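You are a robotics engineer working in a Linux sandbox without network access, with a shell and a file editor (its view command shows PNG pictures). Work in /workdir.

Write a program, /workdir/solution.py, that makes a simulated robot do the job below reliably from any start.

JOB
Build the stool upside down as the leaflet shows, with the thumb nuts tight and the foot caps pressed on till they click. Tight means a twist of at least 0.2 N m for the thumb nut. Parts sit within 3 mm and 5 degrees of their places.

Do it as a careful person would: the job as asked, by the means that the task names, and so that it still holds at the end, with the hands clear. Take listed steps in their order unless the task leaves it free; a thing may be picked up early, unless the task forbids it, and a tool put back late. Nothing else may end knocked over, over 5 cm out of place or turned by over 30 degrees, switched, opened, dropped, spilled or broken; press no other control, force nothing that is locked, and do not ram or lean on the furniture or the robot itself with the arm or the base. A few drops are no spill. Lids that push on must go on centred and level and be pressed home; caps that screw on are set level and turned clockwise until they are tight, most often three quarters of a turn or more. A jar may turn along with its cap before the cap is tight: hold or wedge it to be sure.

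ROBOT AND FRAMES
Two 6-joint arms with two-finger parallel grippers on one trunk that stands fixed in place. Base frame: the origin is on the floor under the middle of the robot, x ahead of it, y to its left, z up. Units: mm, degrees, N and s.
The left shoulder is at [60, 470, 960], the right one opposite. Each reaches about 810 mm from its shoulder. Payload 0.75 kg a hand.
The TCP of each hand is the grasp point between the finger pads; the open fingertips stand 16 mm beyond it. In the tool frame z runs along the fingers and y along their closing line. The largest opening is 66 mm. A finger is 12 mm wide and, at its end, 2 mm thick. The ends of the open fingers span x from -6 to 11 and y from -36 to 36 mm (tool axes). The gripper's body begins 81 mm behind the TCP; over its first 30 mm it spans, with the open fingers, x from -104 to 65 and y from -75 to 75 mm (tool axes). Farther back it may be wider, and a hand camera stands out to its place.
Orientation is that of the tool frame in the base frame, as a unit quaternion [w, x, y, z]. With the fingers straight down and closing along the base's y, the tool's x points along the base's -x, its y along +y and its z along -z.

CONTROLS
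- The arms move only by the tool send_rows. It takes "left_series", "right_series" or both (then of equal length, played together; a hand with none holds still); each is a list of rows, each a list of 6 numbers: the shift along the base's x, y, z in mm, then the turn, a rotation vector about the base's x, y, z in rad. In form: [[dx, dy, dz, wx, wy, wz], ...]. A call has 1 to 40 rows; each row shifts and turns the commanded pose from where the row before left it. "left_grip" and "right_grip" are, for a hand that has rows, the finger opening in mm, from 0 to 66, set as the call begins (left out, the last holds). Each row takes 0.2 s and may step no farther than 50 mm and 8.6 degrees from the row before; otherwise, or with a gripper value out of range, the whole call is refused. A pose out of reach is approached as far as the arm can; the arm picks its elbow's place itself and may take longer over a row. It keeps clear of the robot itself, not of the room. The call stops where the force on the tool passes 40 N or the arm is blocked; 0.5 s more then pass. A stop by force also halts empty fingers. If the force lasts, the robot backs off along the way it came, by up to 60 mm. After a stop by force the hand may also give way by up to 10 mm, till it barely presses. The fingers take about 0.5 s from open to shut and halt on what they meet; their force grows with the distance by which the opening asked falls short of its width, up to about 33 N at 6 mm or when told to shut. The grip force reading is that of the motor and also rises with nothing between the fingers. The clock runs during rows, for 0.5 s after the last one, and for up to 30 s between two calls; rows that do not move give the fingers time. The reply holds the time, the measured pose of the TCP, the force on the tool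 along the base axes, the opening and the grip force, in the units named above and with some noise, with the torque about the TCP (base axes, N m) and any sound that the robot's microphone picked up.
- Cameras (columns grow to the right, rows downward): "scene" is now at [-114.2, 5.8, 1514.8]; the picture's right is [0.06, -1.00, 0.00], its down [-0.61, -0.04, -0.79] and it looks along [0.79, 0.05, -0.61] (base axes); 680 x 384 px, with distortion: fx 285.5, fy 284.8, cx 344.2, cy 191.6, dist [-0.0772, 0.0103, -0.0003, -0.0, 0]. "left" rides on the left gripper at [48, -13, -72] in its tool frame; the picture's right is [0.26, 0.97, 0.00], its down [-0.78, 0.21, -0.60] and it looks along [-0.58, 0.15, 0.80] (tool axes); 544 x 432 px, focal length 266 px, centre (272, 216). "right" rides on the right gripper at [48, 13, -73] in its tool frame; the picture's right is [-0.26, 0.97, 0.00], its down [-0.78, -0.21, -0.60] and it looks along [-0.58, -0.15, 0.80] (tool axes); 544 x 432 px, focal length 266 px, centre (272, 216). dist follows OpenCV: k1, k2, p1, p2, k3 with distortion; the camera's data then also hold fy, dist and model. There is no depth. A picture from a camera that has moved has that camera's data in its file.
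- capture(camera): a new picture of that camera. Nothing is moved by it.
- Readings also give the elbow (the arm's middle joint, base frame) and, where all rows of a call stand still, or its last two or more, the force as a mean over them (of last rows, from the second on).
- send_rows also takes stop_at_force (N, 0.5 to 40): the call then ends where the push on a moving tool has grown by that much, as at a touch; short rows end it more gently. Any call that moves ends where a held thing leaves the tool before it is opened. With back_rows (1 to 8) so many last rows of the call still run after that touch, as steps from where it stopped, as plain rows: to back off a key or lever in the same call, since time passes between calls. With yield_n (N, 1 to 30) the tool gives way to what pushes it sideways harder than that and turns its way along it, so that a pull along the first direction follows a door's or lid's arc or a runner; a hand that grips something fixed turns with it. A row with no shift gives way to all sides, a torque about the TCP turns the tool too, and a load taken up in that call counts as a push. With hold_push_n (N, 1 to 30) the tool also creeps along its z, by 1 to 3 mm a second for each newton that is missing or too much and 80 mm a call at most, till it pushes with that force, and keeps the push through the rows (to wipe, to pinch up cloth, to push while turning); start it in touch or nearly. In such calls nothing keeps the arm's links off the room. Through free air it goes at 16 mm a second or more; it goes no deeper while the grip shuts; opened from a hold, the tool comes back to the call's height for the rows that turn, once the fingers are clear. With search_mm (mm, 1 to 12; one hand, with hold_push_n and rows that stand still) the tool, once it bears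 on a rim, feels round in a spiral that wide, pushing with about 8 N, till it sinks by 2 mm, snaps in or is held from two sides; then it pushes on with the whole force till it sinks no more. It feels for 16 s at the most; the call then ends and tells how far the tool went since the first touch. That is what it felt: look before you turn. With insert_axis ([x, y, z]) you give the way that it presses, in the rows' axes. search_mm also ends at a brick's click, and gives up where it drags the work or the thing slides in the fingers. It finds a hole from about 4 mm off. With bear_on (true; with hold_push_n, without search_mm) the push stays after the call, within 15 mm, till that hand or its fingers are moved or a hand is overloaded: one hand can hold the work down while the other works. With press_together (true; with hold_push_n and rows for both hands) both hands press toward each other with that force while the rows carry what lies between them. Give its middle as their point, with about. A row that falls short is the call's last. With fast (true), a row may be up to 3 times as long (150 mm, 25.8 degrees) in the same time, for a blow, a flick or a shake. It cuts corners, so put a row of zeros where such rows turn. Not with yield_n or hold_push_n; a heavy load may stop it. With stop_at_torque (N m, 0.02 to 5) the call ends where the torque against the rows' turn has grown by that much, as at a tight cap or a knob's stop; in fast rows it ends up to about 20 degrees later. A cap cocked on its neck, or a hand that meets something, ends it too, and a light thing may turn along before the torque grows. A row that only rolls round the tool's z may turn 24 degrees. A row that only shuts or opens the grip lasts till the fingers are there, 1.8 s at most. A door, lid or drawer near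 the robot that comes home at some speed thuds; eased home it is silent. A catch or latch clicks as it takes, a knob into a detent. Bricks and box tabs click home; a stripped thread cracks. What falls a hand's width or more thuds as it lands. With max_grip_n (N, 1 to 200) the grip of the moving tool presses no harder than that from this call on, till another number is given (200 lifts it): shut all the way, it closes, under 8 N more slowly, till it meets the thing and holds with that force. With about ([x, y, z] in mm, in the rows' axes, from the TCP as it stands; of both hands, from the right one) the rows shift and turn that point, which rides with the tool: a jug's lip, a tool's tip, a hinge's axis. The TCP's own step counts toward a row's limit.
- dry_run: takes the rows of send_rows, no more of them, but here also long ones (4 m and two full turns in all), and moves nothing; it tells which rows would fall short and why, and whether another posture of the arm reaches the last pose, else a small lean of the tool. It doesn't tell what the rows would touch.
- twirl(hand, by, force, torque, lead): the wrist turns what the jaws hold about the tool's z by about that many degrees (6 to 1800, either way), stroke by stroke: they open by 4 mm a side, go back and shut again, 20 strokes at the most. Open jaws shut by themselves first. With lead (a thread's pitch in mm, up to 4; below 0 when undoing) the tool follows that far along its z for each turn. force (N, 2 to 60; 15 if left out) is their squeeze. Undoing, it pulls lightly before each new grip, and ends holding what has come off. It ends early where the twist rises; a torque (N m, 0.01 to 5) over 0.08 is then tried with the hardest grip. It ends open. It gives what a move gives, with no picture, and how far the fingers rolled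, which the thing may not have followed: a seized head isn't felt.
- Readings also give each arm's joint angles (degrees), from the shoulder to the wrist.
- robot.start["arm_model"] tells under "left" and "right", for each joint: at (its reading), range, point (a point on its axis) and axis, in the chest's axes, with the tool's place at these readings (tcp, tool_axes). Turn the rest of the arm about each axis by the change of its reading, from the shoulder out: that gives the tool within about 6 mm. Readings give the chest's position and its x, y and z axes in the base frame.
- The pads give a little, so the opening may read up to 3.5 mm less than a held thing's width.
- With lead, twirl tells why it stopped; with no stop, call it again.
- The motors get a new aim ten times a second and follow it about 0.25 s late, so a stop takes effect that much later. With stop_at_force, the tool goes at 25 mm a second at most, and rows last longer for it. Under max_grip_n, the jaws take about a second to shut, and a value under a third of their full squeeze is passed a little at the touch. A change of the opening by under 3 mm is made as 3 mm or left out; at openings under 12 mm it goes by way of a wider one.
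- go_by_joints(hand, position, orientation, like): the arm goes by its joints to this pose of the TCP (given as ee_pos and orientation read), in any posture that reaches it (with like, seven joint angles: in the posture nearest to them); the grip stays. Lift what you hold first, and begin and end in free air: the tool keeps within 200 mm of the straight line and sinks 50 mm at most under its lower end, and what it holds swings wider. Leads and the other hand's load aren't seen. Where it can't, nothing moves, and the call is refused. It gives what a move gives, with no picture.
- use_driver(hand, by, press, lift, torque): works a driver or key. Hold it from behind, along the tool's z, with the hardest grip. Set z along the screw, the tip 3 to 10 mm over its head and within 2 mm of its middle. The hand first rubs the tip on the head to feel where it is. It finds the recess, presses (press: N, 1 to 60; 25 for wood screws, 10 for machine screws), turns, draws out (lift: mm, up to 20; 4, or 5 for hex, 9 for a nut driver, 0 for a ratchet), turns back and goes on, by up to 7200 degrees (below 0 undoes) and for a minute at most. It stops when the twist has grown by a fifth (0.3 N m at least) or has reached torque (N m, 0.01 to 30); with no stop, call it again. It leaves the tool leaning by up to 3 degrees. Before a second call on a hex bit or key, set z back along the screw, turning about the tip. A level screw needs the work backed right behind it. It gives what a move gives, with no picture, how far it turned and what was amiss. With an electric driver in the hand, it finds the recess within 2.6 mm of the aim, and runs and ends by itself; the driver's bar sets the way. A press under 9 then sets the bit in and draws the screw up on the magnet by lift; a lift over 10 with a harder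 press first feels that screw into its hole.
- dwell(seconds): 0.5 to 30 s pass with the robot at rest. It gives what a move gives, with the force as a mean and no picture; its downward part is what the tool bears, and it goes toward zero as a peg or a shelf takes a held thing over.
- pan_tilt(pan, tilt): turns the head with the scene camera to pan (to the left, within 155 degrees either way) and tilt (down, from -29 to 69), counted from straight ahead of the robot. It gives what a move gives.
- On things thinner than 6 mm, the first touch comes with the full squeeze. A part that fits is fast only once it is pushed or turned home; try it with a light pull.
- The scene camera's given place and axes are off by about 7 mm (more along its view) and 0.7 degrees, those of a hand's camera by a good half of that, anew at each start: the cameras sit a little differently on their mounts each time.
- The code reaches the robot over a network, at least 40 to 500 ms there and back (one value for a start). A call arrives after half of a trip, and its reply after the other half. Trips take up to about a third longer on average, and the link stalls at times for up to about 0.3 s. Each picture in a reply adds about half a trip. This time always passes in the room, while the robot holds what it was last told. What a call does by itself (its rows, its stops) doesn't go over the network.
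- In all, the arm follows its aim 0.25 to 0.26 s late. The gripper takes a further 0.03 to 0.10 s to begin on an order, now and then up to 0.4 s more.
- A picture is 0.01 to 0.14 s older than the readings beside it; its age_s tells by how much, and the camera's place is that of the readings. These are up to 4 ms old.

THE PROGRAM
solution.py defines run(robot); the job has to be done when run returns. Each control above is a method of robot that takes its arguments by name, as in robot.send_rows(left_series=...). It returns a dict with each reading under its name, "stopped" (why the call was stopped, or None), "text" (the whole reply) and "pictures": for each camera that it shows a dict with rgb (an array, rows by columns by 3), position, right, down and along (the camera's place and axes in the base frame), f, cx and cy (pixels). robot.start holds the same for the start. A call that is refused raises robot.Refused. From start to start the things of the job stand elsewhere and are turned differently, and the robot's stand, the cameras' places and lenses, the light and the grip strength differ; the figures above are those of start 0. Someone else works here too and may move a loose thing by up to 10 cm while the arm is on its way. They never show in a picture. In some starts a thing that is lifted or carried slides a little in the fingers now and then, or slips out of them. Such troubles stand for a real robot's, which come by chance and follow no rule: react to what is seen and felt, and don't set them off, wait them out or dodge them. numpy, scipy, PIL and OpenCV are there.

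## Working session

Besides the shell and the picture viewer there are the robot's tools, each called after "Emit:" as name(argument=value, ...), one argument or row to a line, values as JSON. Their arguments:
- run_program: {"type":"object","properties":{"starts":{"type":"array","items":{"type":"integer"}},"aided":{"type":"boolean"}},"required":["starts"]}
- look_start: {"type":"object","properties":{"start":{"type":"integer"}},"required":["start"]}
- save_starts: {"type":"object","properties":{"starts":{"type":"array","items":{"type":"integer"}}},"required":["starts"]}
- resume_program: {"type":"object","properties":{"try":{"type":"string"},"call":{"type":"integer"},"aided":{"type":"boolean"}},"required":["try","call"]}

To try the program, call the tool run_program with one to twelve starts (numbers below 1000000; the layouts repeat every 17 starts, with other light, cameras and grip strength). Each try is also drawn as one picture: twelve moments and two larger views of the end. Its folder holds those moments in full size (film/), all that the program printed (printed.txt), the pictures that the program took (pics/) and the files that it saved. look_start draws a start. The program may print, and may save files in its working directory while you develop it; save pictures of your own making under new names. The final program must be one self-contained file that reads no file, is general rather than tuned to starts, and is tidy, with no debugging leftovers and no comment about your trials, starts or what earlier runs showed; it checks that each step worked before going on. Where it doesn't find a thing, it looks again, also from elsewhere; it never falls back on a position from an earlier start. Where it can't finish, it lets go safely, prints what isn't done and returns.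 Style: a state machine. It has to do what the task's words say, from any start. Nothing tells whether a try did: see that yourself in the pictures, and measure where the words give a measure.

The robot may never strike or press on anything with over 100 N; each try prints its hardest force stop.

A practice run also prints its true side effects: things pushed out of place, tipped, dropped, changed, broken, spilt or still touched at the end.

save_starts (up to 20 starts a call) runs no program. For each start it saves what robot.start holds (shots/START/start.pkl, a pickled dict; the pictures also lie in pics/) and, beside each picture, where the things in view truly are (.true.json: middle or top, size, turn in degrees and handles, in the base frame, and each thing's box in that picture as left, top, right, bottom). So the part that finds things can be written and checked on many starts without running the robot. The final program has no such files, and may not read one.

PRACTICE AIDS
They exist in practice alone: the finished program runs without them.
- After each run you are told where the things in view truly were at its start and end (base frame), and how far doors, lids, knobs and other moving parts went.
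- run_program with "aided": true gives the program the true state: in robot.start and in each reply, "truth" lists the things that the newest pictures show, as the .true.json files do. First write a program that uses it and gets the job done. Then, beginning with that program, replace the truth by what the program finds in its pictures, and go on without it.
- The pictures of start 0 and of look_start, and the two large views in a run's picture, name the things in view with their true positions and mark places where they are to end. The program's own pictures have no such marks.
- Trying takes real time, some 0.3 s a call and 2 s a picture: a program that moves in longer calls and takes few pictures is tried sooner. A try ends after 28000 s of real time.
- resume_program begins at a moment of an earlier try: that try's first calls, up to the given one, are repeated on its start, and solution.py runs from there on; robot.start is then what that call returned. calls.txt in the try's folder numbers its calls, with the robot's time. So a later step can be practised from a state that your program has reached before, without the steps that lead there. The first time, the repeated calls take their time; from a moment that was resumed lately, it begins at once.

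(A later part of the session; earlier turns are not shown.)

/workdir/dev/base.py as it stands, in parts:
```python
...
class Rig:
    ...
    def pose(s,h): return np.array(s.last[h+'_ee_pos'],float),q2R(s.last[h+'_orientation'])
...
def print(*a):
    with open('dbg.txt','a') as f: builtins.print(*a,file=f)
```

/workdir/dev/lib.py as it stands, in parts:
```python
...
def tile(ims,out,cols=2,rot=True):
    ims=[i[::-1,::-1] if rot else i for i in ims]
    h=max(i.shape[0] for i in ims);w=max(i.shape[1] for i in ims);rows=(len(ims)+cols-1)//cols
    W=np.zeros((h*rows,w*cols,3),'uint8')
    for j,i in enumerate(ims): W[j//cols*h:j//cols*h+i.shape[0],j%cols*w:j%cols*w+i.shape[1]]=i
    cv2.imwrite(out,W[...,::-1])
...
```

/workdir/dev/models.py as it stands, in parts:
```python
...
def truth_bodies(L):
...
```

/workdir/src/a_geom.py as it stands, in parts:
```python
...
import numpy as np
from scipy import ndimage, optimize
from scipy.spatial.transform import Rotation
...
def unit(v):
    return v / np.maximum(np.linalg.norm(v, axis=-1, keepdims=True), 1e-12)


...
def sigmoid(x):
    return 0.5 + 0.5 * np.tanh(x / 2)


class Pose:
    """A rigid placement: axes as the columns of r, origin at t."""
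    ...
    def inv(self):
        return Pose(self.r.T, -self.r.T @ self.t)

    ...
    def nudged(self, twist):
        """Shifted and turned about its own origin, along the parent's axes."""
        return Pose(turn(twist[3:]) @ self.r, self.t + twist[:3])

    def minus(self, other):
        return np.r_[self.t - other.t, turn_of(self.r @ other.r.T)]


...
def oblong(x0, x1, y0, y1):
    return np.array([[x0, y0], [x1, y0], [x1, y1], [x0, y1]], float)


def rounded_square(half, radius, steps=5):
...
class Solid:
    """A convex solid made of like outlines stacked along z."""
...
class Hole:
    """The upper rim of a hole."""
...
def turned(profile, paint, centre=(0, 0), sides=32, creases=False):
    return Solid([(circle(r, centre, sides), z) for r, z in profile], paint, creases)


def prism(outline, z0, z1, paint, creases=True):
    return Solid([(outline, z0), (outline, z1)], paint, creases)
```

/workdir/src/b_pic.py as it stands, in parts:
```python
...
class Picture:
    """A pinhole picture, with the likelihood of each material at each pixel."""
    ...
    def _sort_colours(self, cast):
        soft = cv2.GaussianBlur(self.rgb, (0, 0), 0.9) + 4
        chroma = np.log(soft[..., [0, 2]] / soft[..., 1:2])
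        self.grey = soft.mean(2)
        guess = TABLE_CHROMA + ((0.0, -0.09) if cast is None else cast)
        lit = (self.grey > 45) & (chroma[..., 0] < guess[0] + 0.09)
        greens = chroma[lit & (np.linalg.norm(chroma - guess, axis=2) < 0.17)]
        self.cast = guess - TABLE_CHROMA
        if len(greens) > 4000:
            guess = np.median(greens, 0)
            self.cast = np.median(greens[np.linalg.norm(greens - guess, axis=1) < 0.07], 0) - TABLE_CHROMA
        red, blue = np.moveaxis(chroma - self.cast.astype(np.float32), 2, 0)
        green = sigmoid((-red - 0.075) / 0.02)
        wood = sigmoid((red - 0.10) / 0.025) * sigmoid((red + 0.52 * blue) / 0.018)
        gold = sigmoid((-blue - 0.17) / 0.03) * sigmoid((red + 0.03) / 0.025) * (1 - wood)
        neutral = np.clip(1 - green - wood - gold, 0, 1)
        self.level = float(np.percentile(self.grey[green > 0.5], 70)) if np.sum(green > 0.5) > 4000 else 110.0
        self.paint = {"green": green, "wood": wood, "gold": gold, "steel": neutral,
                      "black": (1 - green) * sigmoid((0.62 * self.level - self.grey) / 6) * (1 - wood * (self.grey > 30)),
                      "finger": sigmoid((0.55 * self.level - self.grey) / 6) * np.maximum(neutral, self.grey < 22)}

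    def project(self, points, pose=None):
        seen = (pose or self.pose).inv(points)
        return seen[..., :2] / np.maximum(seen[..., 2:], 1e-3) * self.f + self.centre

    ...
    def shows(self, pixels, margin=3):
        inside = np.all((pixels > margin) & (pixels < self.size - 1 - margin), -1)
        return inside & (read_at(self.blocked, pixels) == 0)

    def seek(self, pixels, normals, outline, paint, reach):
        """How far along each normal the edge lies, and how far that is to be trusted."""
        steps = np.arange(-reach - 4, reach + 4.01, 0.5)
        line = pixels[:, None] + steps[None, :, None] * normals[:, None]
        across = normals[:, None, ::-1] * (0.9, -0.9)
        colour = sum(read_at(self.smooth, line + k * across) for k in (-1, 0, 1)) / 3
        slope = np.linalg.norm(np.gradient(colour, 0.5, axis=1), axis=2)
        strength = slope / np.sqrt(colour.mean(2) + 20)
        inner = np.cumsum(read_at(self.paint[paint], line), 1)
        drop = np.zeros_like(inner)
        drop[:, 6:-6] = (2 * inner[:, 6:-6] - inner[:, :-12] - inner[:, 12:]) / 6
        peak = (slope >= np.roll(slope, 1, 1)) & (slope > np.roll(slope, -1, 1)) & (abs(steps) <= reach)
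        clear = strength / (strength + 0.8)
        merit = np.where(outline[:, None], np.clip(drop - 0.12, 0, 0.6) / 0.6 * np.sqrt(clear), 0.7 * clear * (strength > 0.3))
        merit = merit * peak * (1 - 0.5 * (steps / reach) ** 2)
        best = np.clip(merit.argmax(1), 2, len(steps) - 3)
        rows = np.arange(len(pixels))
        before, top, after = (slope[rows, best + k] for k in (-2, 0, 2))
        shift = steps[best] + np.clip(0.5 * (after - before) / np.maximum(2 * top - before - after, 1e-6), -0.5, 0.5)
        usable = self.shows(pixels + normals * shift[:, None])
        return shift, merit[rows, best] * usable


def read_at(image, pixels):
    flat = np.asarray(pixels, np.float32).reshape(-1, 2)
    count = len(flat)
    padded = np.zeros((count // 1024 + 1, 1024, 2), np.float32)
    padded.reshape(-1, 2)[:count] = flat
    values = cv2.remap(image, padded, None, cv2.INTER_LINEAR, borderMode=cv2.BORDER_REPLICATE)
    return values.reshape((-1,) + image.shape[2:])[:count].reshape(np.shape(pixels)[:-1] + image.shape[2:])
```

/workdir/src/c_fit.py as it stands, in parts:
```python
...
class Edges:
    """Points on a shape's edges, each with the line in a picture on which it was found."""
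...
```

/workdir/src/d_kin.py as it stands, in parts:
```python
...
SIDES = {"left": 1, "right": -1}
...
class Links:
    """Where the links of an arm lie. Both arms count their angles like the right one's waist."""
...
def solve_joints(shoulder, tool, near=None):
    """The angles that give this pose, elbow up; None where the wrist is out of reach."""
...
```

View /workdir/v/a.png

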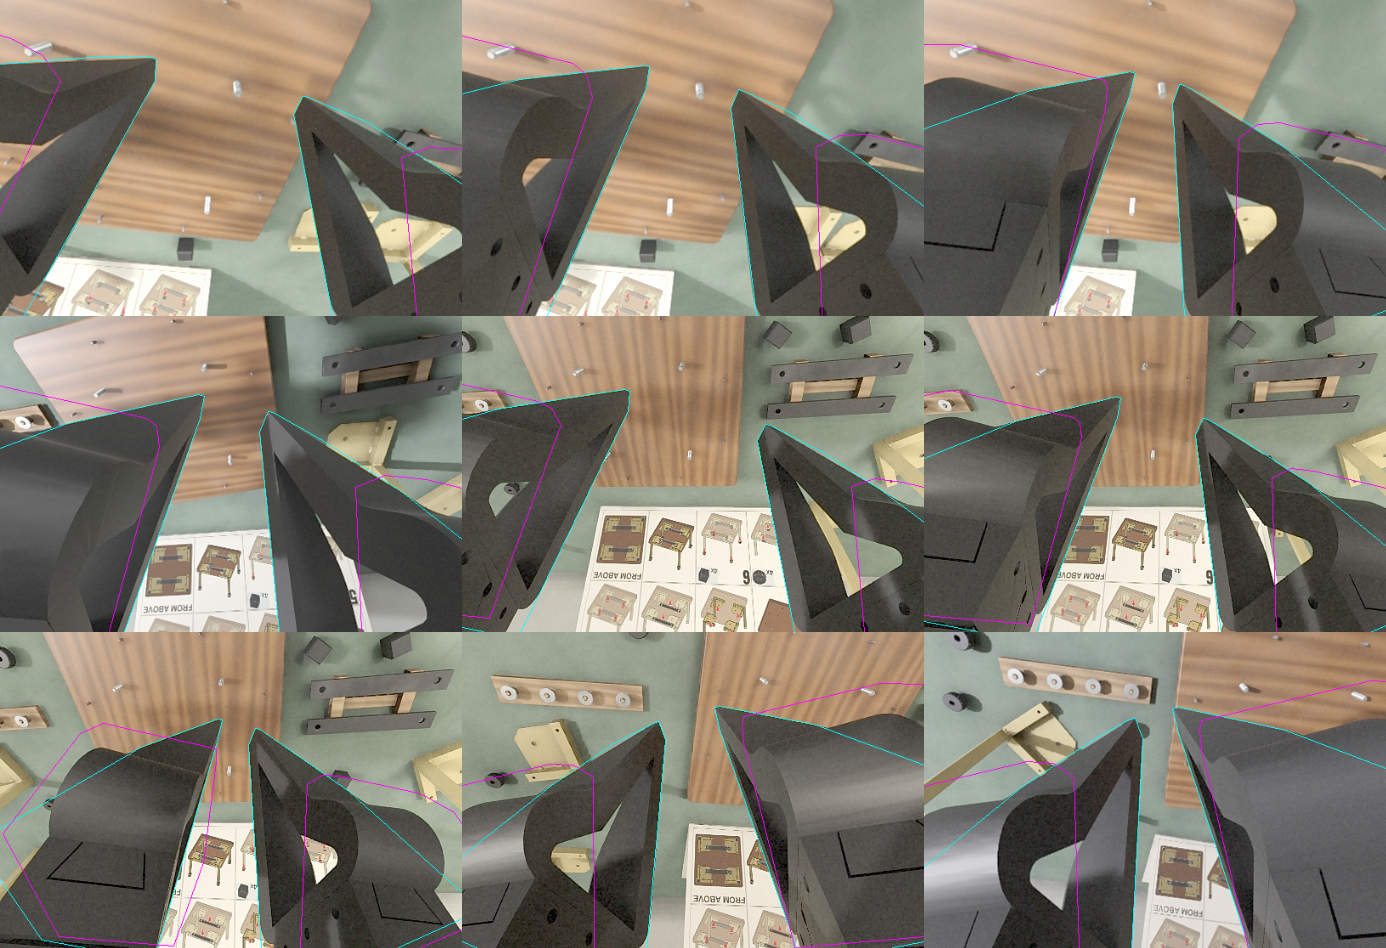

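```bash
cd /workdir && python3 - <<'EOF'
s=open('src/b_pic.py').read()
s=s.replace('''"finger": sigmoid((0.55 * self.level - self.grey) / 6) * np.maximum(neutral, self.grey < 22)}''','''"dark": -np.log(self.grey) / 1.2}''')
s=s.replace('''    def seek(self, pixels''','''    def block(self, corners, margin=2):
        """Marks what a convex thing with these corners covers."""
        seen = self.pose.inv(corners)
        if np.sum(seen[:, 2] > 5) < 3:
            return
        seen[:, 2] = np.maximum(seen[:, 2], 5)
        hull = cv2.convexHull(np.clip(self.project(self.pose(seen)), -2e4, 2e4).round().astype(np.int32))
        cv2.fillConvexPoly(self.blocked, hull, 1)
        cv2.polylines(self.blocked, [hull], True, 1, 2 * margin + 1)

    def seek(self, pixels''')
open('src/b_pic.py','w').write(s)
s=open('src/c_fit.py').read()
s+='''
    def support(self, picture, pose):
        """The share of the edges in view that the picture bears out."""
        return np.sum((abs(self.misfit(picture, pose)) < 1.0) & (self.weight > 0.2)) / max(self.expected, 1)

    def equations(self, picture, pose, scale):
        """Normal equations for a shift and turn of the shape; a common thickening of its outline is left free."""
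        world = pose(self.points)
        seen = picture.pose.inv(world)
        slope = np.c_[self.normals, -np.sum(self.normals * seen[:, :2], 1) / seen[:, 2]] * picture.f / seen[:, 2:]
        slope = slope @ picture.pose.r.T
        rows = np.c_[slope, np.cross(world - pose.t, slope), self.outline]
        misfit = self.misfit(picture, pose)
        weight = self.weight / (1 + (misfit / scale) ** 2) / (0.6 * max(scale, 0.5)) ** 2
        weight *= (1 + len(weight) / 12) ** -0.6
        normal, pull = rows.T @ (rows * weight[:, None]), rows.T @ (weight * misfit)
        share = normal[:6, 6] / (normal[6, 6] + 0.25 ** -2)
        return normal[:6, :6] - np.outer(share, normal[6, :6]), pull[:6] - share * pull[6]
'''
open('src/c_fit.py','w').write(s)
EOF
cat > src/e_parts.py <<'EOF'


# ---------------------------------------------------------------- the parts

SEAT_HALF, SEAT_TOP, STUD_TOP, STUD_AT, POST_AT = 150.0, 22.0, 42.0, 70.0, 125.0
POST_TOP, PLATE_TOP, STRAP_TOP, WASHER_TOP, NUT_TOP, CAP_TOP = 178.0, 3.0, 5.0, 2.0, 17.0, 24.0
PLATE_HOLE = np.array([55.0, 55.0, 0.0])
CORNERS = [(1, 1), (-1, 1), (-1, -1), (1, -1)]


def seat_shape():
    levels = [(2, 0), (0, 2), (0, SEAT_TOP - 2), (2, SEAT_TOP)]
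    shape = [Solid([(rounded_square(SEAT_HALF - inset, 12 - inset), z) for inset, z in levels], "wood")]
    for corner in np.array(CORNERS):
        shape.append(turned([(3, SEAT_TOP), (3, STUD_TOP - 0.8), (2.2, STUD_TOP)], "steel", corner * STUD_AT, 16))
    for corner, place in itertools.product(np.array(CORNERS), ((125, 49), (49, 125))):
        shape.append(turned([(2, SEAT_TOP), (2, 29), (0.8, 31)], "steel", corner * place, 8))
    return shape


def leg_shape():
    plate = np.array([[8, 8], [82, 8], [82, 66], [66, 82], [8, 82]], float)
    return [prism(rounded_square(8, 1.2, 2), 0, POST_TOP, "gold"),
            prism(oblong(8, 88, -7.8, 7.8), 0, 15.8, "gold"), prism(oblong(-7.8, 7.8, 8, 88), 0, 15.8, "gold"),
            prism(plate, 0, PLATE_TOP, "gold"), Hole(PLATE_HOLE + PLATE_TOP * Z, 3.4, "gold"),
            Hole((76, 0, 16), 2.3, "gold"), Hole((0, 76, 16), 2.3, "gold")]


SHAPES = {
    "seat": seat_shape(),
    "leg": leg_shape(),
    "strap": [prism(oblong(-85, 85, -12, 12), 0, STRAP_TOP, "black", False),
              *(Hole((x, 0, STRAP_TOP), 4.4, "black") for x in (-STUD_AT, STUD_AT))],
    "washer": [turned([(10, 0), (10, WASHER_TOP)], "steel"), Hole((0, 0, WASHER_TOP), 3.5, "steel")],
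    "nut": [turned([(13, 7), (13, NUT_TOP - 1), (12, NUT_TOP)], "black"), turned([(7, 0), (7, 7)], "black"),
            Hole((0, 0, NUT_TOP), 3.4, "black")],
    "cap": [Solid([(oblong(-w, w, -w, w), z) for w, z in ((11, 0), (11, CAP_TOP - 1), (10, CAP_TOP))], "black")],
}
EOF
cat > src/f_belief.py <<'EOF'


# ---------------------------------------------------------------- what is known, and how well

def spread(shift, tilt, yaw=None):
    """Standard deviations of a pose, from mm along its three axes and degrees."""
    return np.r_[np.broadcast_to(shift, 3), np.radians([tilt, tilt, tilt if yaw is None else yaw])]


def carried(pose_r, lever):
    """Maps a shift and turn in the given axes to the shift and turn of a point at the end of the lever."""
    rates = np.zeros((6, 6))
    rates[:3, :3] = rates[3:, 3:] = pose_r
    rates[:3, 3:] = np.cross(pose_r.T, lever).T
    return rates


class Belief:
    """A Kalman filter over the errors of the arms and the poses of the things."""

    def __init__(self):
        self.cov = np.zeros((0, 0))
        self.members = []

    def add(self, member, sigmas):
        count = len(self.cov)
        member.block = np.arange(count, count + len(sigmas))
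        self.cov = np.pad(self.cov, (0, len(sigmas)))
        self.members.append(member)
        self.fade(member.block, sigmas)

    def fade(self, block, sigmas, kept=0.0):
        """Forgets all but a share of what was learnt about these entries."""
        self.cov[block] *= kept
        self.cov[:, block] *= kept
        self.cov[block, block] += (1 - kept ** 2) * np.square(sigmas)

    def correct(self, change):
        for member in self.members:
            member.correct(change[member.block])

    def between(self, thing, camera):
        """How the thing moves in the camera's view with each entry."""
        origin = thing.place.t
        return thing.rates(origin, len(self.cov)) - camera.rates(origin, len(self.cov))

    def blur(self, thing, camera, picture, cov):
        """By how many pixels the thing may be off in the picture."""
        rates = self.between(thing, camera)
        place, local = thing.place, rates @ cov @ rates.T
        points = place(np.vstack([part.starts[::max(len(part.starts) // 6, 1)] for part in thing.shape[:4]]))
        points = points[picture.shows(picture.project(points), -150)]
        worst = 0.0
        for point in points:
            lever = carried(np.eye(3), point - place.t)[:3]
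            worst = max(worst, np.sqrt(np.trace(lever @ local @ lever.T) / 2) / max(np.linalg.norm(point - picture.pose.t), 60))
        return worst * picture.f

    def fit(self, picture, camera, things, screens, hints=None):
        """Fits the things to the picture and learns from those that it bears out. Returns their support."""
        support = {}
        while things:
            total, cov, found = self._converge(picture, camera, things, screens, hints or {})
            support.update({t: e.support(picture, t.place) for t, e in found.items() if e.expected >= 12})
            doubted = [t for t in things if t in support and support[t] < t.least_support]
            if not doubted:
                self.cov = (cov + cov.T) / 2
                break
            self.correct(-total)
            picture.pose = camera.place
            things = [t for t in things if t not in doubted]
        return support

    def _converge(self, picture, camera, things, screens, hints):
        total, cov = np.zeros(len(self.cov)), self.cov
        widest = {t: 26.0 for t in things}
        for stage in range(7):
            reach = {t: float(np.clip(round(2.5 * self.blur(t, camera, picture, cov) + 1.5), 2 + (stage == 0), widest[t])) for t in things}
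            if stage:
                reach = {t: max(reach[t], round(0.35 * widest[t])) for t in things}
            widest = {t: max(2.0, round(0.7 * reach[t])) for t in things}
            found = {}
            for t in things:
                others = [(s.shape, s.place) for s in screens if s is not t]
                found[t] = Edges(picture, t.shape, hints.get(t, t.place) if stage == 0 else t.place, reach[t], others)
            used = [t for t in things if found[t].expected >= 12 and len(found[t].points) >= 5]
            if not used:
                break
            for step in range(3):
                rates = np.vstack([self.between(t, camera) for t in used])
                scales = [200 if stage + step == 0 and t in hints else reach[t] * (0.4, 0.28, 0.22)[step] for t in used]
                normals, pulls = zip(*(found[t].equations(picture, t.place, s) for t, s in zip(used, scales)))
                normal, lead = linalg.block_diag(*normals), self.cov @ rates.T
                gain = np.linalg.solve(np.eye(len(rates)) + rates @ lead @ normal, lead.T).T
                change = gain @ (normal @ rates @ total - np.concatenate(pulls))
                self.correct(change - total)
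                total, picture.pose = change, camera.place
            cov = self.cov - gain @ normal @ lead.T
            if max(reach.values()) <= 2:
                break
        return total, cov, found


class Thing:
    """Something with a pose relative to what bears it: the table, the seat or a hand."""

    def __init__(self, kind, pose, bearer=None):
        self.kind, self.pose, self.bearer = kind, pose, bearer
        self.shape = SHAPES.get(kind, [])
        self.least_support = 0.3

    @property
    def place(self):
        return self.bearer.place * self.pose if self.bearer else self.pose

    def correct(self, change):
        self.pose = self.pose.nudged(change)

    def rates(self, point, size):
        rates = self.bearer.rates(point, size) if self.bearer else np.zeros((6, size))
        rates[:, self.block] += carried(self.bearer.place.r if self.bearer else np.eye(3), point - self.place.t)
        return rates
EOF
sed -i 's/from scipy import ndimage, optimize/from scipy import linalg, ndimage, optimize/' src/a_geom.py
cat > src/g_arm.py <<'EOF'


# ---------------------------------------------------------------- an arm with its hand and camera

GRIP = np.array([3.0, 0.0, 14.0])
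FINGER_EDGES = [((8.13, 2.34, 16), (17.41, 22.43, -30), 0.5, 16), ((8, 0, 16.3), (-1, 0, 16.3), 0.85, 6),
                ((-1.79, 0, 16), (-25.75, 6.71, -50), 0.95, 20)]
FINGER_HULLS = [np.array([(8.2, 0, 16.3), (-1.9, 0, 16.3), (8.2, 2.3, 16.3), (-1.9, 2.3, 16.3), (-30, 7.9, -62), (-19, 34, -62),
                          (17.4, 22.4, -30), (21, 3.8, -21), (20, 8, -62), (20, 34, -62)]),
                np.array([(x, y, z) for x, z in ((20, -38), (26, -41), (30, -46), (32, -52), (29, -66), (0, -66)) for y in (7, 25)])]
OFFSETS, BASE, FLEX, WRIST, LOCAL = slice(0, 6), slice(6, 12), slice(12, 18), slice(18, 24), slice(24, 30)
LOCAL_SPREAD = spread(0.6, 0.12)
USUAL_LOADS = np.array([0, 6.5, 3.4, 0, 0.15, 0])


def quaternion_pose(position, q):
    return Pose(Rotation.from_quat([q[1], q[2], q[3], q[0]]).as_matrix(), position)


class Arm:
    """Knows where the hand truly is from the readings, and makes up for the friction of the joints."""

    def __init__(self, name, start, belief):
        self.name, self.side, self.belief = name, SIDES[name], belief
        self.shoulder = np.array([60.0, 470.0 * self.side, 960.0])
        self.signs = np.array([-self.side, 1, 1, -self.side, 1, -self.side])
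        self.errors = np.zeros(30)
        belief.add(self, np.r_[1.8, 1.2, 1.2, 4, 3, 5, spread(2.5, 0.2, 0.01), 0, 0.15, 0.3, 1.5, 1.5, 0, spread(0.8, 0.2), LOCAL_SPREAD])
        self.q = None
        self.read(start)
        self.aim = self.q.copy()
        self.bias, self.slack_gain = np.zeros(6), np.ones(6)
        self.doubt = np.tile(np.diag([0.3 ** 2, 0.2 ** 2]), (6, 1, 1))
        picture = Picture(start["pictures"][name])
        self.cast = picture.cast
        self.given_mount = quaternion_pose(start[name + "_ee_pos"], start[name + "_orientation"]).inv * picture.given
        self.camera = Thing("camera", self.given_mount, self)
        belief.add(self.camera, np.zeros(6))
        self.held = None

    # readings

    def read(self, reply):
        told = np.array(reply[self.name + "_joint angles"])[[0, 1, 3, 4, 5, 6]] * self.signs
        self.width, self.squeeze = reply[self.name + "_gripper_width"], reply[self.name + "_gripper_force"]
        self.force = np.array(reply[self.name + "_wrist_force"])
        self.note(quaternion_pose(reply[self.name + "_ee_pos"], reply[self.name + "_orientation"]), told, 0.04)

    def note(self, tool, told, sigma):
        """Takes the joint angles from a reading of the tool's pose and a coarser one of their own."""
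        links = Links(self.shoulder, told)
        scale = 1 / spread(0.06, 0.035)
        rows = np.vstack([links.rates(links.tool.t) * scale[:, None], np.eye(6) / sigma])
        q = told + np.linalg.lstsq(rows, np.r_[tool.minus(links.tool) * scale, np.zeros(6)], rcond=None)[0]
        if self.q is not None:
            kept = math.exp(-np.linalg.norm((q - self.q) * (1, 1, 0.7, 0.5, 0.5, 0.3)) / 20)
            self.belief.fade(self.block[LOCAL], LOCAL_SPREAD, kept)
            self.errors[LOCAL] *= kept
        self.q = q
        self.correct(0)

    # the true pose

    def correct(self, change):
        if np.any(change) or np.isscalar(change):
            self.errors += change
            self.place = self.true_pose(self.q)

    def true_links(self, q):
        loads = Links(self.shoulder, q).loads() - USUAL_LOADS
        return Links(self.shoulder, q + self.errors[OFFSETS] + self.errors[FLEX] * loads), loads

    def true_pose(self, q):
        base = Pose(None, self.shoulder).nudged(self.errors[BASE]) * Pose(None, -self.shoulder)
        return (base * self.true_links(q)[0].tool * Pose().nudged(self.errors[WRIST])).nudged(self.errors[LOCAL])

    def rates(self, point, size):
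        links, loads = self.true_links(self.q)
        joints, lever = links.rates(point), point - self.place.t
        rates = np.zeros((6, size))
        rates[:, self.block] = np.c_[joints, carried(np.eye(3), point - self.shoulder), joints * loads,
                                     carried(self.place.r, lever), carried(np.eye(3), lever)]
        return rates

    def joints_for(self, tool, near, exact=True):
        """The readings at which the tool truly has this pose; None if it is out of reach."""
        offsets = self.errors[OFFSETS]
        goal = tool
        for _ in range(3 if exact else 1):
            q = solve_joints(self.shoulder, goal, None if near is None else near + offsets)
            if q is None:
                return None
            near = q - offsets
            if exact:
                goal = goal.nudged(tool.minus(self.true_pose(near)))
        return near

    # the camera

    def finger_points(self):
        points, tangents = [], []
        for side, (a, b, share, count) in itertools.product((1, -1), FINGER_EDGES):
            a, b = ((np.array(p) + (0, self.width / 2, 0)) * (1, side, 1) for p in (a, b))
            points.append(a + (b - a) * np.linspace(0.06, share, count)[:, None])
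            tangents.append(np.tile(unit(b - a), (count, 1)))
        return np.vstack(points), np.vstack(tangents)

    def find_mount(self, picture):
        """Finds where the camera sits on the hand from the outline of the fingers. Returns how well that fits."""
        points, tangents = self.finger_points()
        inner = np.c_[np.full(len(points), 5.0), np.sign(points[:, 1]) * (self.width / 2 + 4), np.minimum(points[:, 2], 10) - 3]

        def outline(mount):
            pixels = picture.project(points, mount)
            normals = unit((picture.project(points + 0.01 * tangents, mount) - pixels)[:, ::-1] * (1, -1))
            return pixels, normals * -np.sign(np.sum(normals * (picture.project(inner, mount) - pixels), 1))[:, None]

        pixels, normals = outline(self.given_mount)
        shown = picture.shows(pixels, 10)
        shifts = np.array(list(itertools.product(np.arange(-14.0, 15), repeat=3)))
        tried = picture.project(points[shown] - shifts[:, None], self.given_mount)
        dark = cv2.GaussianBlur(picture.paint["dark"], (0, 0), 1.5)
        contrast = read_at(dark, tried - 2 * normals[shown]) - read_at(dark, tried + 2 * normals[shown])
        error = np.r_[shifts[np.argmax(np.clip(contrast, 0, 0.5).sum(1) - 0.01 * np.sum(shifts ** 2, 1))], 0, 0, 0]
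        for reach in (7, 4, 2.5):
            pixels, normals = outline(self.given_mount.nudged(error))
            shift, weight = picture.seek(pixels, normals, np.ones(len(pixels), bool), "dark", reach)
            pixels = pixels + normals * shift[:, None]

            def misfit(e):
                off = np.sum((picture.project(points, self.given_mount.nudged(e)) - pixels) * normals, 1)
                return np.r_[off * np.sqrt(weight) * 8 / reach, e / spread(6.0, 0.3)]

            error = optimize.least_squares(misfit, error, loss="soft_l1", x_scale=spread(1.0, 0.3)).x
        self.camera.pose = self.given_mount.nudged(error)
        return np.mean((abs(shift) < 1) & (weight > 0.2))

    def develop(self, data):
        """A picture from the hand's camera, placed where it truly was taken and with the fingers masked."""
        picture = Picture(data, self.cast)
        self.cast = picture.cast
        self.note(picture.given * self.given_mount.inv, self.q, 1.0)
        picture.pose = self.camera.place
        for hull, side in itertools.product(FINGER_HULLS, (1, -1)):
            picture.block(self.place((hull + (0, self.width / 2, 0)) * (1, side, 1)))
        return picture

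    # friction

    def band(self, q):
        """For each joint, where it comes to rest relative to its aim: the middle and half the width."""
        load = Links(self.shoulder, q).loads()[1]
        middle = np.array([0, 0.55 + 0.13 * load, 0.35, 0, 0, 0]) + self.bias
        return middle, np.array([0.15, 0.3 + 0.125 * load, 0.45, 0.2, 0.27, 0.22])

    def aims_along(self, path):
        """Aims that take the joints through these angles, and which way each joint is pushed at the end."""
        aims, before, push = [], self.q, np.zeros(6)
        for q in path:
            moved = abs(q - before) > 0.03
            push = np.where(moved, np.sign(q - before), push)
            before = np.where(moved, q, before)
            middle, slack = self.band(q)
            aims.append(q - middle + push * slack * self.slack_gain)
        return aims, push

    def learn(self, goal, push, travel):
        """Takes in by how much the pushed joints missed their goal in free air."""
        slack = self.band(goal)[1]
        for k in range(6):
            self.doubt[k, 0, 0] += min(0.03 + 0.06 * travel, 0.3) ** 2
            if push[k]:
                row = np.array([1, -push[k] * slack[k]])
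                gain = self.doubt[k] @ row / (row @ self.doubt[k] @ row + min(0.05 + 0.02 * travel, 0.15) ** 2)
                miss = np.clip(self.q[k] - goal[k], -1, 1)
                self.bias[k] += gain[0] * miss
                self.slack_gain[k] = np.clip(self.slack_gain[k] + gain[1] * miss, 0.5, 1.8)
                self.doubt[k] -= np.outer(gain, row @ self.doubt[k])

    def rows(self, aims):
        """The rows that lead the command through these aims, cut up where a step is too long."""
        rows = []
        for aim in aims:
            for count in itertools.count(1):
                poses = [Links(self.shoulder, self.aim + (aim - self.aim) * k / count).tool for k in range(count + 1)]
                steps = np.array([b.minus(a) for a, b in zip(poses, poses[1:])])
                if np.all(np.linalg.norm(steps[:, :3], axis=1) < 49) and np.all(np.linalg.norm(steps[:, 3:], axis=1) < 0.148):
                    break
            rows += steps.tolist()
            self.aim = aim
        return rows
EOF
cat > dev/lib.py.new <<'EOF'
EOF
sed -i 's/\[a-d\]_/[a-x]_/; s#^exec(open(./workdir/dev/models.py.).read())#exec(open("/workdir/dev/models.py").read())#' dev/lib.py; rm dev/lib.py.new
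cat > dev/t2.py <<'EOF'
exec(open('/workdir/dev/lib.py').read())
import time
for run in sys.argv[1:]:
  L=pickle.load(open(f'runs/{run}/log.pkl','rb')); st=L[0][1]
  B=Belief(); table=Thing('table',Pose(None,(0,0,740))); B.add(table,spread((0,0,10),0))
  A={h:Arm(h,st,B) for h in SIDES}
  for h in SIDES:
    t=time.time(); s=A[h].find_mount(Picture(st['pictures'][h])); print(h,s,A[h].camera.pose.minus(A[h].given_mount)*[1,1,1,57,57,57],time.time()-t)
  T=[]
  for k,P in truth_bodies(L+pickle.load(open('runs/003_start1/log.pkl','rb'))):
    t=Thing(k,table.place.inv*P,table); B.add(t,spread((4,4,.15),.1,2)); T.append(t); t.P0=P
  for tag,r in L:
    if 'left_ee_pos' in r:
        for a in A.values(): a.read(r)
        ltag=tag
    elif tag=='cap' and ltag in('rand','dwell'):
        h=list(r['pictures'])[0]; a=A[h]; t=time.time(); p=a.develop(r['pictures'][h]); P0=a.place
        vis=[t for t in T if p.shows(p.project(t.place(t.shape[0].corners))).any() and np.linalg.norm(t.place.t-p.pose.t)<450]
        s=B.fit(p,a.camera,vis,[t for t in T if t.kind in('seat','leg')])
        print(h[0],a.place.minus(P0)*[1,1,1,57,57,57],' '.join('%s%.2f'%(t.kind[:2],v) for t,v in s.items()),'%.1fs'%(time.time()-t))
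  for a in A.values(): print(a.errors.reshape(5,6))
  for t in T: print(t.kind,t.place.minus(t.P0)*[1,1,1,57,57,57])
EOF
python3 dev/t2.py 006_start1
```

```text
left 0.9880952380952381 [-2.05  1.69 -3.42  0.08 -0.21 -0.25] 0.2597475051879883
right 0.9047619047619048 [-5.07  1.6  -1.87 -0.18 -0.03  0.18] 0.138932466506958
l [-2.38  5.3  -0.24 -0.19  3.33 -2.89] se0.66 st0.15 0.1s
l [-1.75 -1.49  2.45  0.1   0.11 -0.38] se0.59 le0.78 0.1s
l [-0.01  0.49 -0.45 -0.04 -0.08  0.09] se0.60 nu0.32 0.1s
l [ 0.71  0.72  0.61 -0.02 -0.13 -0.04] se0.67 wa0.88 nu0.42 0.1s
l [-0.07  0.17 -0.4  -0.05  0.01  0.05] se0.58 wa0.79 wa0.89 nu0.31 0.1s
l [ 1.2  -0.18 -0.13  0.04  0.08 -0.28] se0.62 st0.19 st0.77 0.2s
l [ 0.55 -0.61  0.26 -0.06 -0.02  0.05] se0.57 st0.56 0.1s
l [ 0.2   0.1   0.35 -0.    0.05  0.05] se0.67 st0.48 0.1s
l [ 0.53  0.23  0.37 -0.06  0.02 -0.05] se0.68 wa0.82 0.1s
l [ 0.   -0.37  0.16 -0.07 -0.01 -0.06] se0.63 wa0.89 0.1s
l [-0.23 -0.03  0.52 -0.02 -0.01  0.03] se0.68 st0.15 st0.65 0.1s
l [-0.18  0.9   0.2  -0.1  -0.09 -0.13] se0.61 wa0.74 le0.81 nu0.45 0.1s
l [ 0.26  0.27  0.84  0.06 -0.16  0.2 ] se0.48 0.0s
l [ 0.11  0.34 -0.28 -0.05  0.02 -0.02] se0.57 0.0s
l [-0.32 -0.08 -0.4  -0.03  0.06 -0.03] se0.58 0.0s
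l [ 0.22  0.24 -0.59  0.04  0.07 -0.02] se0.50 0.0s
l [ 0.01 -0.32  0.59 -0.02 -0.03 -0.01] se0.60 0.0s
l [ 0.36  0.43  0.64  0.04 -0.01 -0.05] se0.71 st0.49 st0.78 0.1s
l [-0.23 -0.2  -0.25  0.04  0.12 -0.11] se0.51 wa0.82 nu0.27 nu0.28 0.2s
l [ 0.38  0.05 -0.02 -0.11 -0.09  0.01] se0.54 0.0s
l [ 0.18 -0.19  0.25 -0.03 -0.    0.13] se0.61 st0.78 0.1s
l [ 0.01 -0.14 -0.28  0.1   0.08 -0.03] se0.74 st0.35 st0.62 0.1s
l [-0.07  0.36 -0.2  -0.11  0.06  0.1 ] se0.65 le0.77 nu0.27 0.1s
l [ 0.13 -0.13 -0.32 -0.02 -0.03 -0.01] se0.51 0.0s
l [ 0.18  0.18 -0.03  0.04  0.01 -0.03] se0.47 wa0.89 0.1s
l [ 0.08 -0.01 -0.21 -0.04  0.   -0.  ] se0.71 nu0.32 0.1s
l [ 0.26 -0.07  0.27  0.   -0.04  0.02] se0.59 wa0.93 wa0.93 nu0.28 0.1s
r [-3.85  4.3   0.52 -1.78 -2.74  1.66] se0.68 0.1s
r [ 1.1  -1.   -0.25 -0.01 -0.07 -0.12] se0.64 0.0s
r [-0.43 -0.28 -0.39  0.08 -0.09 -0.06] se0.55 0.0s
r [ 0.5  -0.71 -0.2  -0.03  0.1  -0.08] se0.68 le0.68 0.1s
r [ 0.26 -0.21  0.32 -0.06 -0.05 -0.01] se0.66 0.1s
r [ 0.65  0.26 -0.48  0.12  0.    0.06] se0.71 0.0s
r [-0.13 -0.17  0.12  0.16  0.01  0.03] se0.66 0.0s
r [-0.14  0.58 -0.1  -0.03 -0.03  0.06] se0.65 0.0s
r [-0.09 -0.59 -0.33  0.01  0.05 -0.09] se0.68 0.0s
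r [0.07 0.08 0.2  0.02 0.01 0.14] se0.59 le0.64 0.1s
r [ 0.38 -0.38 -0.16 -0.01  0.02 -0.09] se0.67 0.0s
r [-0.12 -0.19  0.05  0.13 -0.08  0.07] se0.65 0.0s
r [-0.07 -0.1  -0.23  0.09  0.09 -0.08] se0.69 0.0s
r [ 0.23 -0.02  0.34  0.06 -0.03  0.04] se0.65 wa0.75 le0.71 0.1s
r [-0.49 -0.35  0.37 -0.02  0.11 -0.03] se0.66 0.0s
r [ 0.18 -0.1   0.05  0.03 -0.01 -0.03] se0.62 0.0s
[[ 1.13 -0.2  -0.25 -2.46  2.58  5.87]
 [ 2.9   0.33 -0.93 -0.    0.    0.  ]
 [ 0.    0.01 -0.04 -1.02  0.24  0.  ]
 [ 0.32  0.04 -0.12  0.    0.    0.  ]
 [ 0.   -0.    0.   -0.   -0.    0.  ]]
[[ 1.38  0.61 -0.63 -3.65  0.07  0.78]
 [-0.3   0.06  0.92 -0.   -0.    0.  ]
 [ 0.   -0.02 -0.02 -0.45 -0.09  0.  ]
 [ 1.05  0.23 -0.34 -0.    0.    0.  ]
 [ 0.   -0.04  0.02  0.    0.   -0.  ]]
seat [-1.86 -0.44  0.18 -0.05 -0.1   0.64]
strap [-2.05  3.16  0.18 -0.02  0.    0.72]
strap [-3.91  0.55  0.16 -0.    0.01  0.12]
leg [0.   0.   0.15 0.   0.   0.  ]
washer [-0.02 -1.02  0.13  0.01  0.01 -0.01]
leg [0.   0.   0.15 0.   0.   0.  ]
washer [ 1.31 -1.52  0.15  0.    0.   -0.01]
leg [ 0.18  0.07  0.11 -0.07 -0.02 -0.2 ]
washer [0.   0.   0.15 0.   0.   0.  ]
leg [0.   0.   0.15 0.   0.   0.  ]
washer [0.   0.   0.15 0.   0.   0.  ]
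nut [-0.01 -0.66  0.13 -0.   -0.    0.05]
cap [0.   0.   0.15 0.   0.   0.  ]
nut [0.   0.   0.15 0.   0.   0.  ]
cap [0.   0.   0.15 0.   0.   0.  ]
nut [-0.28 -1.13  0.15  0.    0.   -0.03]
cap [0.   0.   0.15 0.   0.   0.  ]
nut [0.   0.   0.15 0.   0.   0.  ]
```

```bash
cd /workdir && ls -la . src dev runs && wc -l src/*
```

```text
.:
total 64
drwxr-xr-x  9 agent agent  4096 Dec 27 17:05 .
drwxr-xr-x 22 root  root   4096 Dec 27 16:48 ..
drwxr-xr-x  2 agent agent  4096 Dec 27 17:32 dev
drwxr-xr-x  2 agent agent  4096 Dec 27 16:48 pics
drwxr-xr-x 26 agent agent  4096 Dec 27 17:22 runs
drwxr-xr-x 19 agent agent  4096 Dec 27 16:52 shots
-rw-r--r--  1 agent agent 20994 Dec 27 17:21 solution.py
drwxr-xr-x  2 agent agent  4096 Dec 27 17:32 src
drwxr-xr-x  3 agent agent  4096 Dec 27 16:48 start0
drwxr-xr-x  2 agent agent  4096 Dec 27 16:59 v

dev:
total 63048
drwxr-xr-x 2 agent agent     4096 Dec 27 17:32 .
drwxr-xr-x 9 agent agent     4096 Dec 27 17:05 ..
-rw-r--r-- 1 agent agent      813 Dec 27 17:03 an1.py
-rw-r--r-- 1 agent agent     2217 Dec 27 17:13 an2.py
-rw-r--r-- 1 agent agent      531 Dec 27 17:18 an3.py
-rw-r--r-- 1 agent agent      467 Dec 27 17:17 an4.py
-rw-r--r-- 1 agent agent     1009 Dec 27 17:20 an5.py
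-rw-r--r-- 1 agent agent      550 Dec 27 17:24 an6.py
-rw-r--r-- 1 agent agent      570 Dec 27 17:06 ba1.py
-rw-r--r-- 1 agent agent     1148 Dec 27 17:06 ba2.py
-rw-r--r-- 1 agent agent   259758 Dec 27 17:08 ba3.pkl
-rw-r--r-- 1 agent agent     3375 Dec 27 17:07 ba3.py
-rw-r--r-- 1 agent agent     3068 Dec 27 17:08 ba3b.pkl
-rw-r--r-- 1 agent agent      667 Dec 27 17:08 ba4.py
-rw-r--r-- 1 agent agent     1876 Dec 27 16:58 base.py
-rw-r--r-- 1 agent agent     2504 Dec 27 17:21 base2.py
-rw-r--r-- 1 agent agent     1392 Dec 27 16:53 e1.py
-rw-r--r-- 1 agent agent      329 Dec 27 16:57 e2.py
-rw-r--r-- 1 agent agent     2069 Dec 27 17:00 e3.py
-rw-r--r-- 1 agent agent     1438 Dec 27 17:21 e4.py
-rw-r--r-- 1 agent agent      296 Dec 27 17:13 f1.py
-rw-r--r-- 1 agent agent     1372 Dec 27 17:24 f2.py
-rw-r--r-- 1 agent agent     4069 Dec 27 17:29 f3.py
-rw-r--r-- 1 agent agent      984 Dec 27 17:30 f4.py
-rw-r--r-- 1 agent agent 64169869 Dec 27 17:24 fing.pkl
-rw-r--r-- 1 agent agent     3656 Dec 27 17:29 fing2.pkl
-rw-r--r-- 1 agent agent     1218 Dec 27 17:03 kin.py
-rw-r--r-- 1 agent agent     2958 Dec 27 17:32 lib.py
-rw-r--r-- 1 agent agent     2913 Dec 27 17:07 models.py
-rw-r--r-- 1 agent agent      934 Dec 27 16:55 mont.py
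-rw-r--r-- 1 agent agent      425 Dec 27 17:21 t1.py
-rw-r--r-- 1 agent agent     1312 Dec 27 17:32 t2.py
-rw-r--r-- 1 agent agent     1257 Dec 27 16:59 topview.py

runs:
total 104
drwxr-xr-x 26 agent agent 4096 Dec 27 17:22 .
drwxr-xr-x  9 agent agent 4096 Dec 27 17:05 ..
drwxr-xr-x  3 agent agent 4096 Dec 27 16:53 002_start1
drwxr-xr-x  4 agent agent 4096 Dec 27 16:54 003_start1
drwxr-xr-x  4 agent agent 4096 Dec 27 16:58 004_start0
drwxr-xr-x  4 agent agent 4096 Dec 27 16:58 004_start1
drwxr-xr-x  4 agent agent 4096 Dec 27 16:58 004_start2
drwxr-xr-x  4 agent agent 4096 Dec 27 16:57 004_start3
drwxr-xr-x  4 agent agent 4096 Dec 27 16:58 004_start4
drwxr-xr-x  4 agent agent 4096 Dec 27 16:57 004_start5
drwxr-xr-x  4 agent agent 4096 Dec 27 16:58 004_start6
drwxr-xr-x  4 agent agent 4096 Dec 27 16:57 004_start7
drwxr-xr-x  4 agent agent 4096 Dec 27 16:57 004_start8
drwxr-xr-x  4 agent agent 4096 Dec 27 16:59 005_start10
drwxr-xr-x  4 agent agent 4096 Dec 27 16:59 005_start11
drwxr-xr-x  4 agent agent 4096 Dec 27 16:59 005_start12
drwxr-xr-x  4 agent agent 4096 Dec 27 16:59 005_start13
drwxr-xr-x  4 agent agent 4096 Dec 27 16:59 005_start14
drwxr-xr-x  4 agent agent 4096 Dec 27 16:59 005_start15
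drwxr-xr-x  4 agent agent 4096 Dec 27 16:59 005_start16
drwxr-xr-x  4 agent agent 4096 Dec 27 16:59 005_start9
drwxr-xr-x  4 agent agent 4096 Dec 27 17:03 006_start1
drwxr-xr-x  4 agent agent 4096 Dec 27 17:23 007_start3
drwxr-xr-x  4 agent agent 4096 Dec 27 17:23 007_start5
drwxr-xr-x  4 agent agent 4096 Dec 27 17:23 007_start6
drwxr-xr-x  4 agent agent 4096 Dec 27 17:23 007_start9

src:
total 56
drwxr-xr-x 2 agent agent 4096 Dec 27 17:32 .
drwxr-xr-x 9 agent agent 4096 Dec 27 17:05 ..
-rw-r--r-- 1 agent agent 5711 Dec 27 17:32 a_geom.py
-rw-r--r-- 1 agent agent 5566 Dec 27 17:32 b_pic.py
-rw-r--r-- 1 agent agent 4032 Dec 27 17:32 c_fit.py
-rw-r--r-- 1 agent agent 3274 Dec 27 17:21 d_kin.py
-rw-r--r-- 1 agent agent 1932 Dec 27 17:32 e_parts.py
-rw-r--r-- 1 agent agent 5567 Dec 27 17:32 f_belief.py
-rw-r--r-- 1 agent agent 9809 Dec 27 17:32 g_arm.py
  170 src/a_geom.py
  105 src/b_pic.py
   73 src/c_fit.py
   67 src/d_kin.py
   38 src/e_parts.py
  122 src/f_belief.py
  191 src/g_arm.py
  766 total
```

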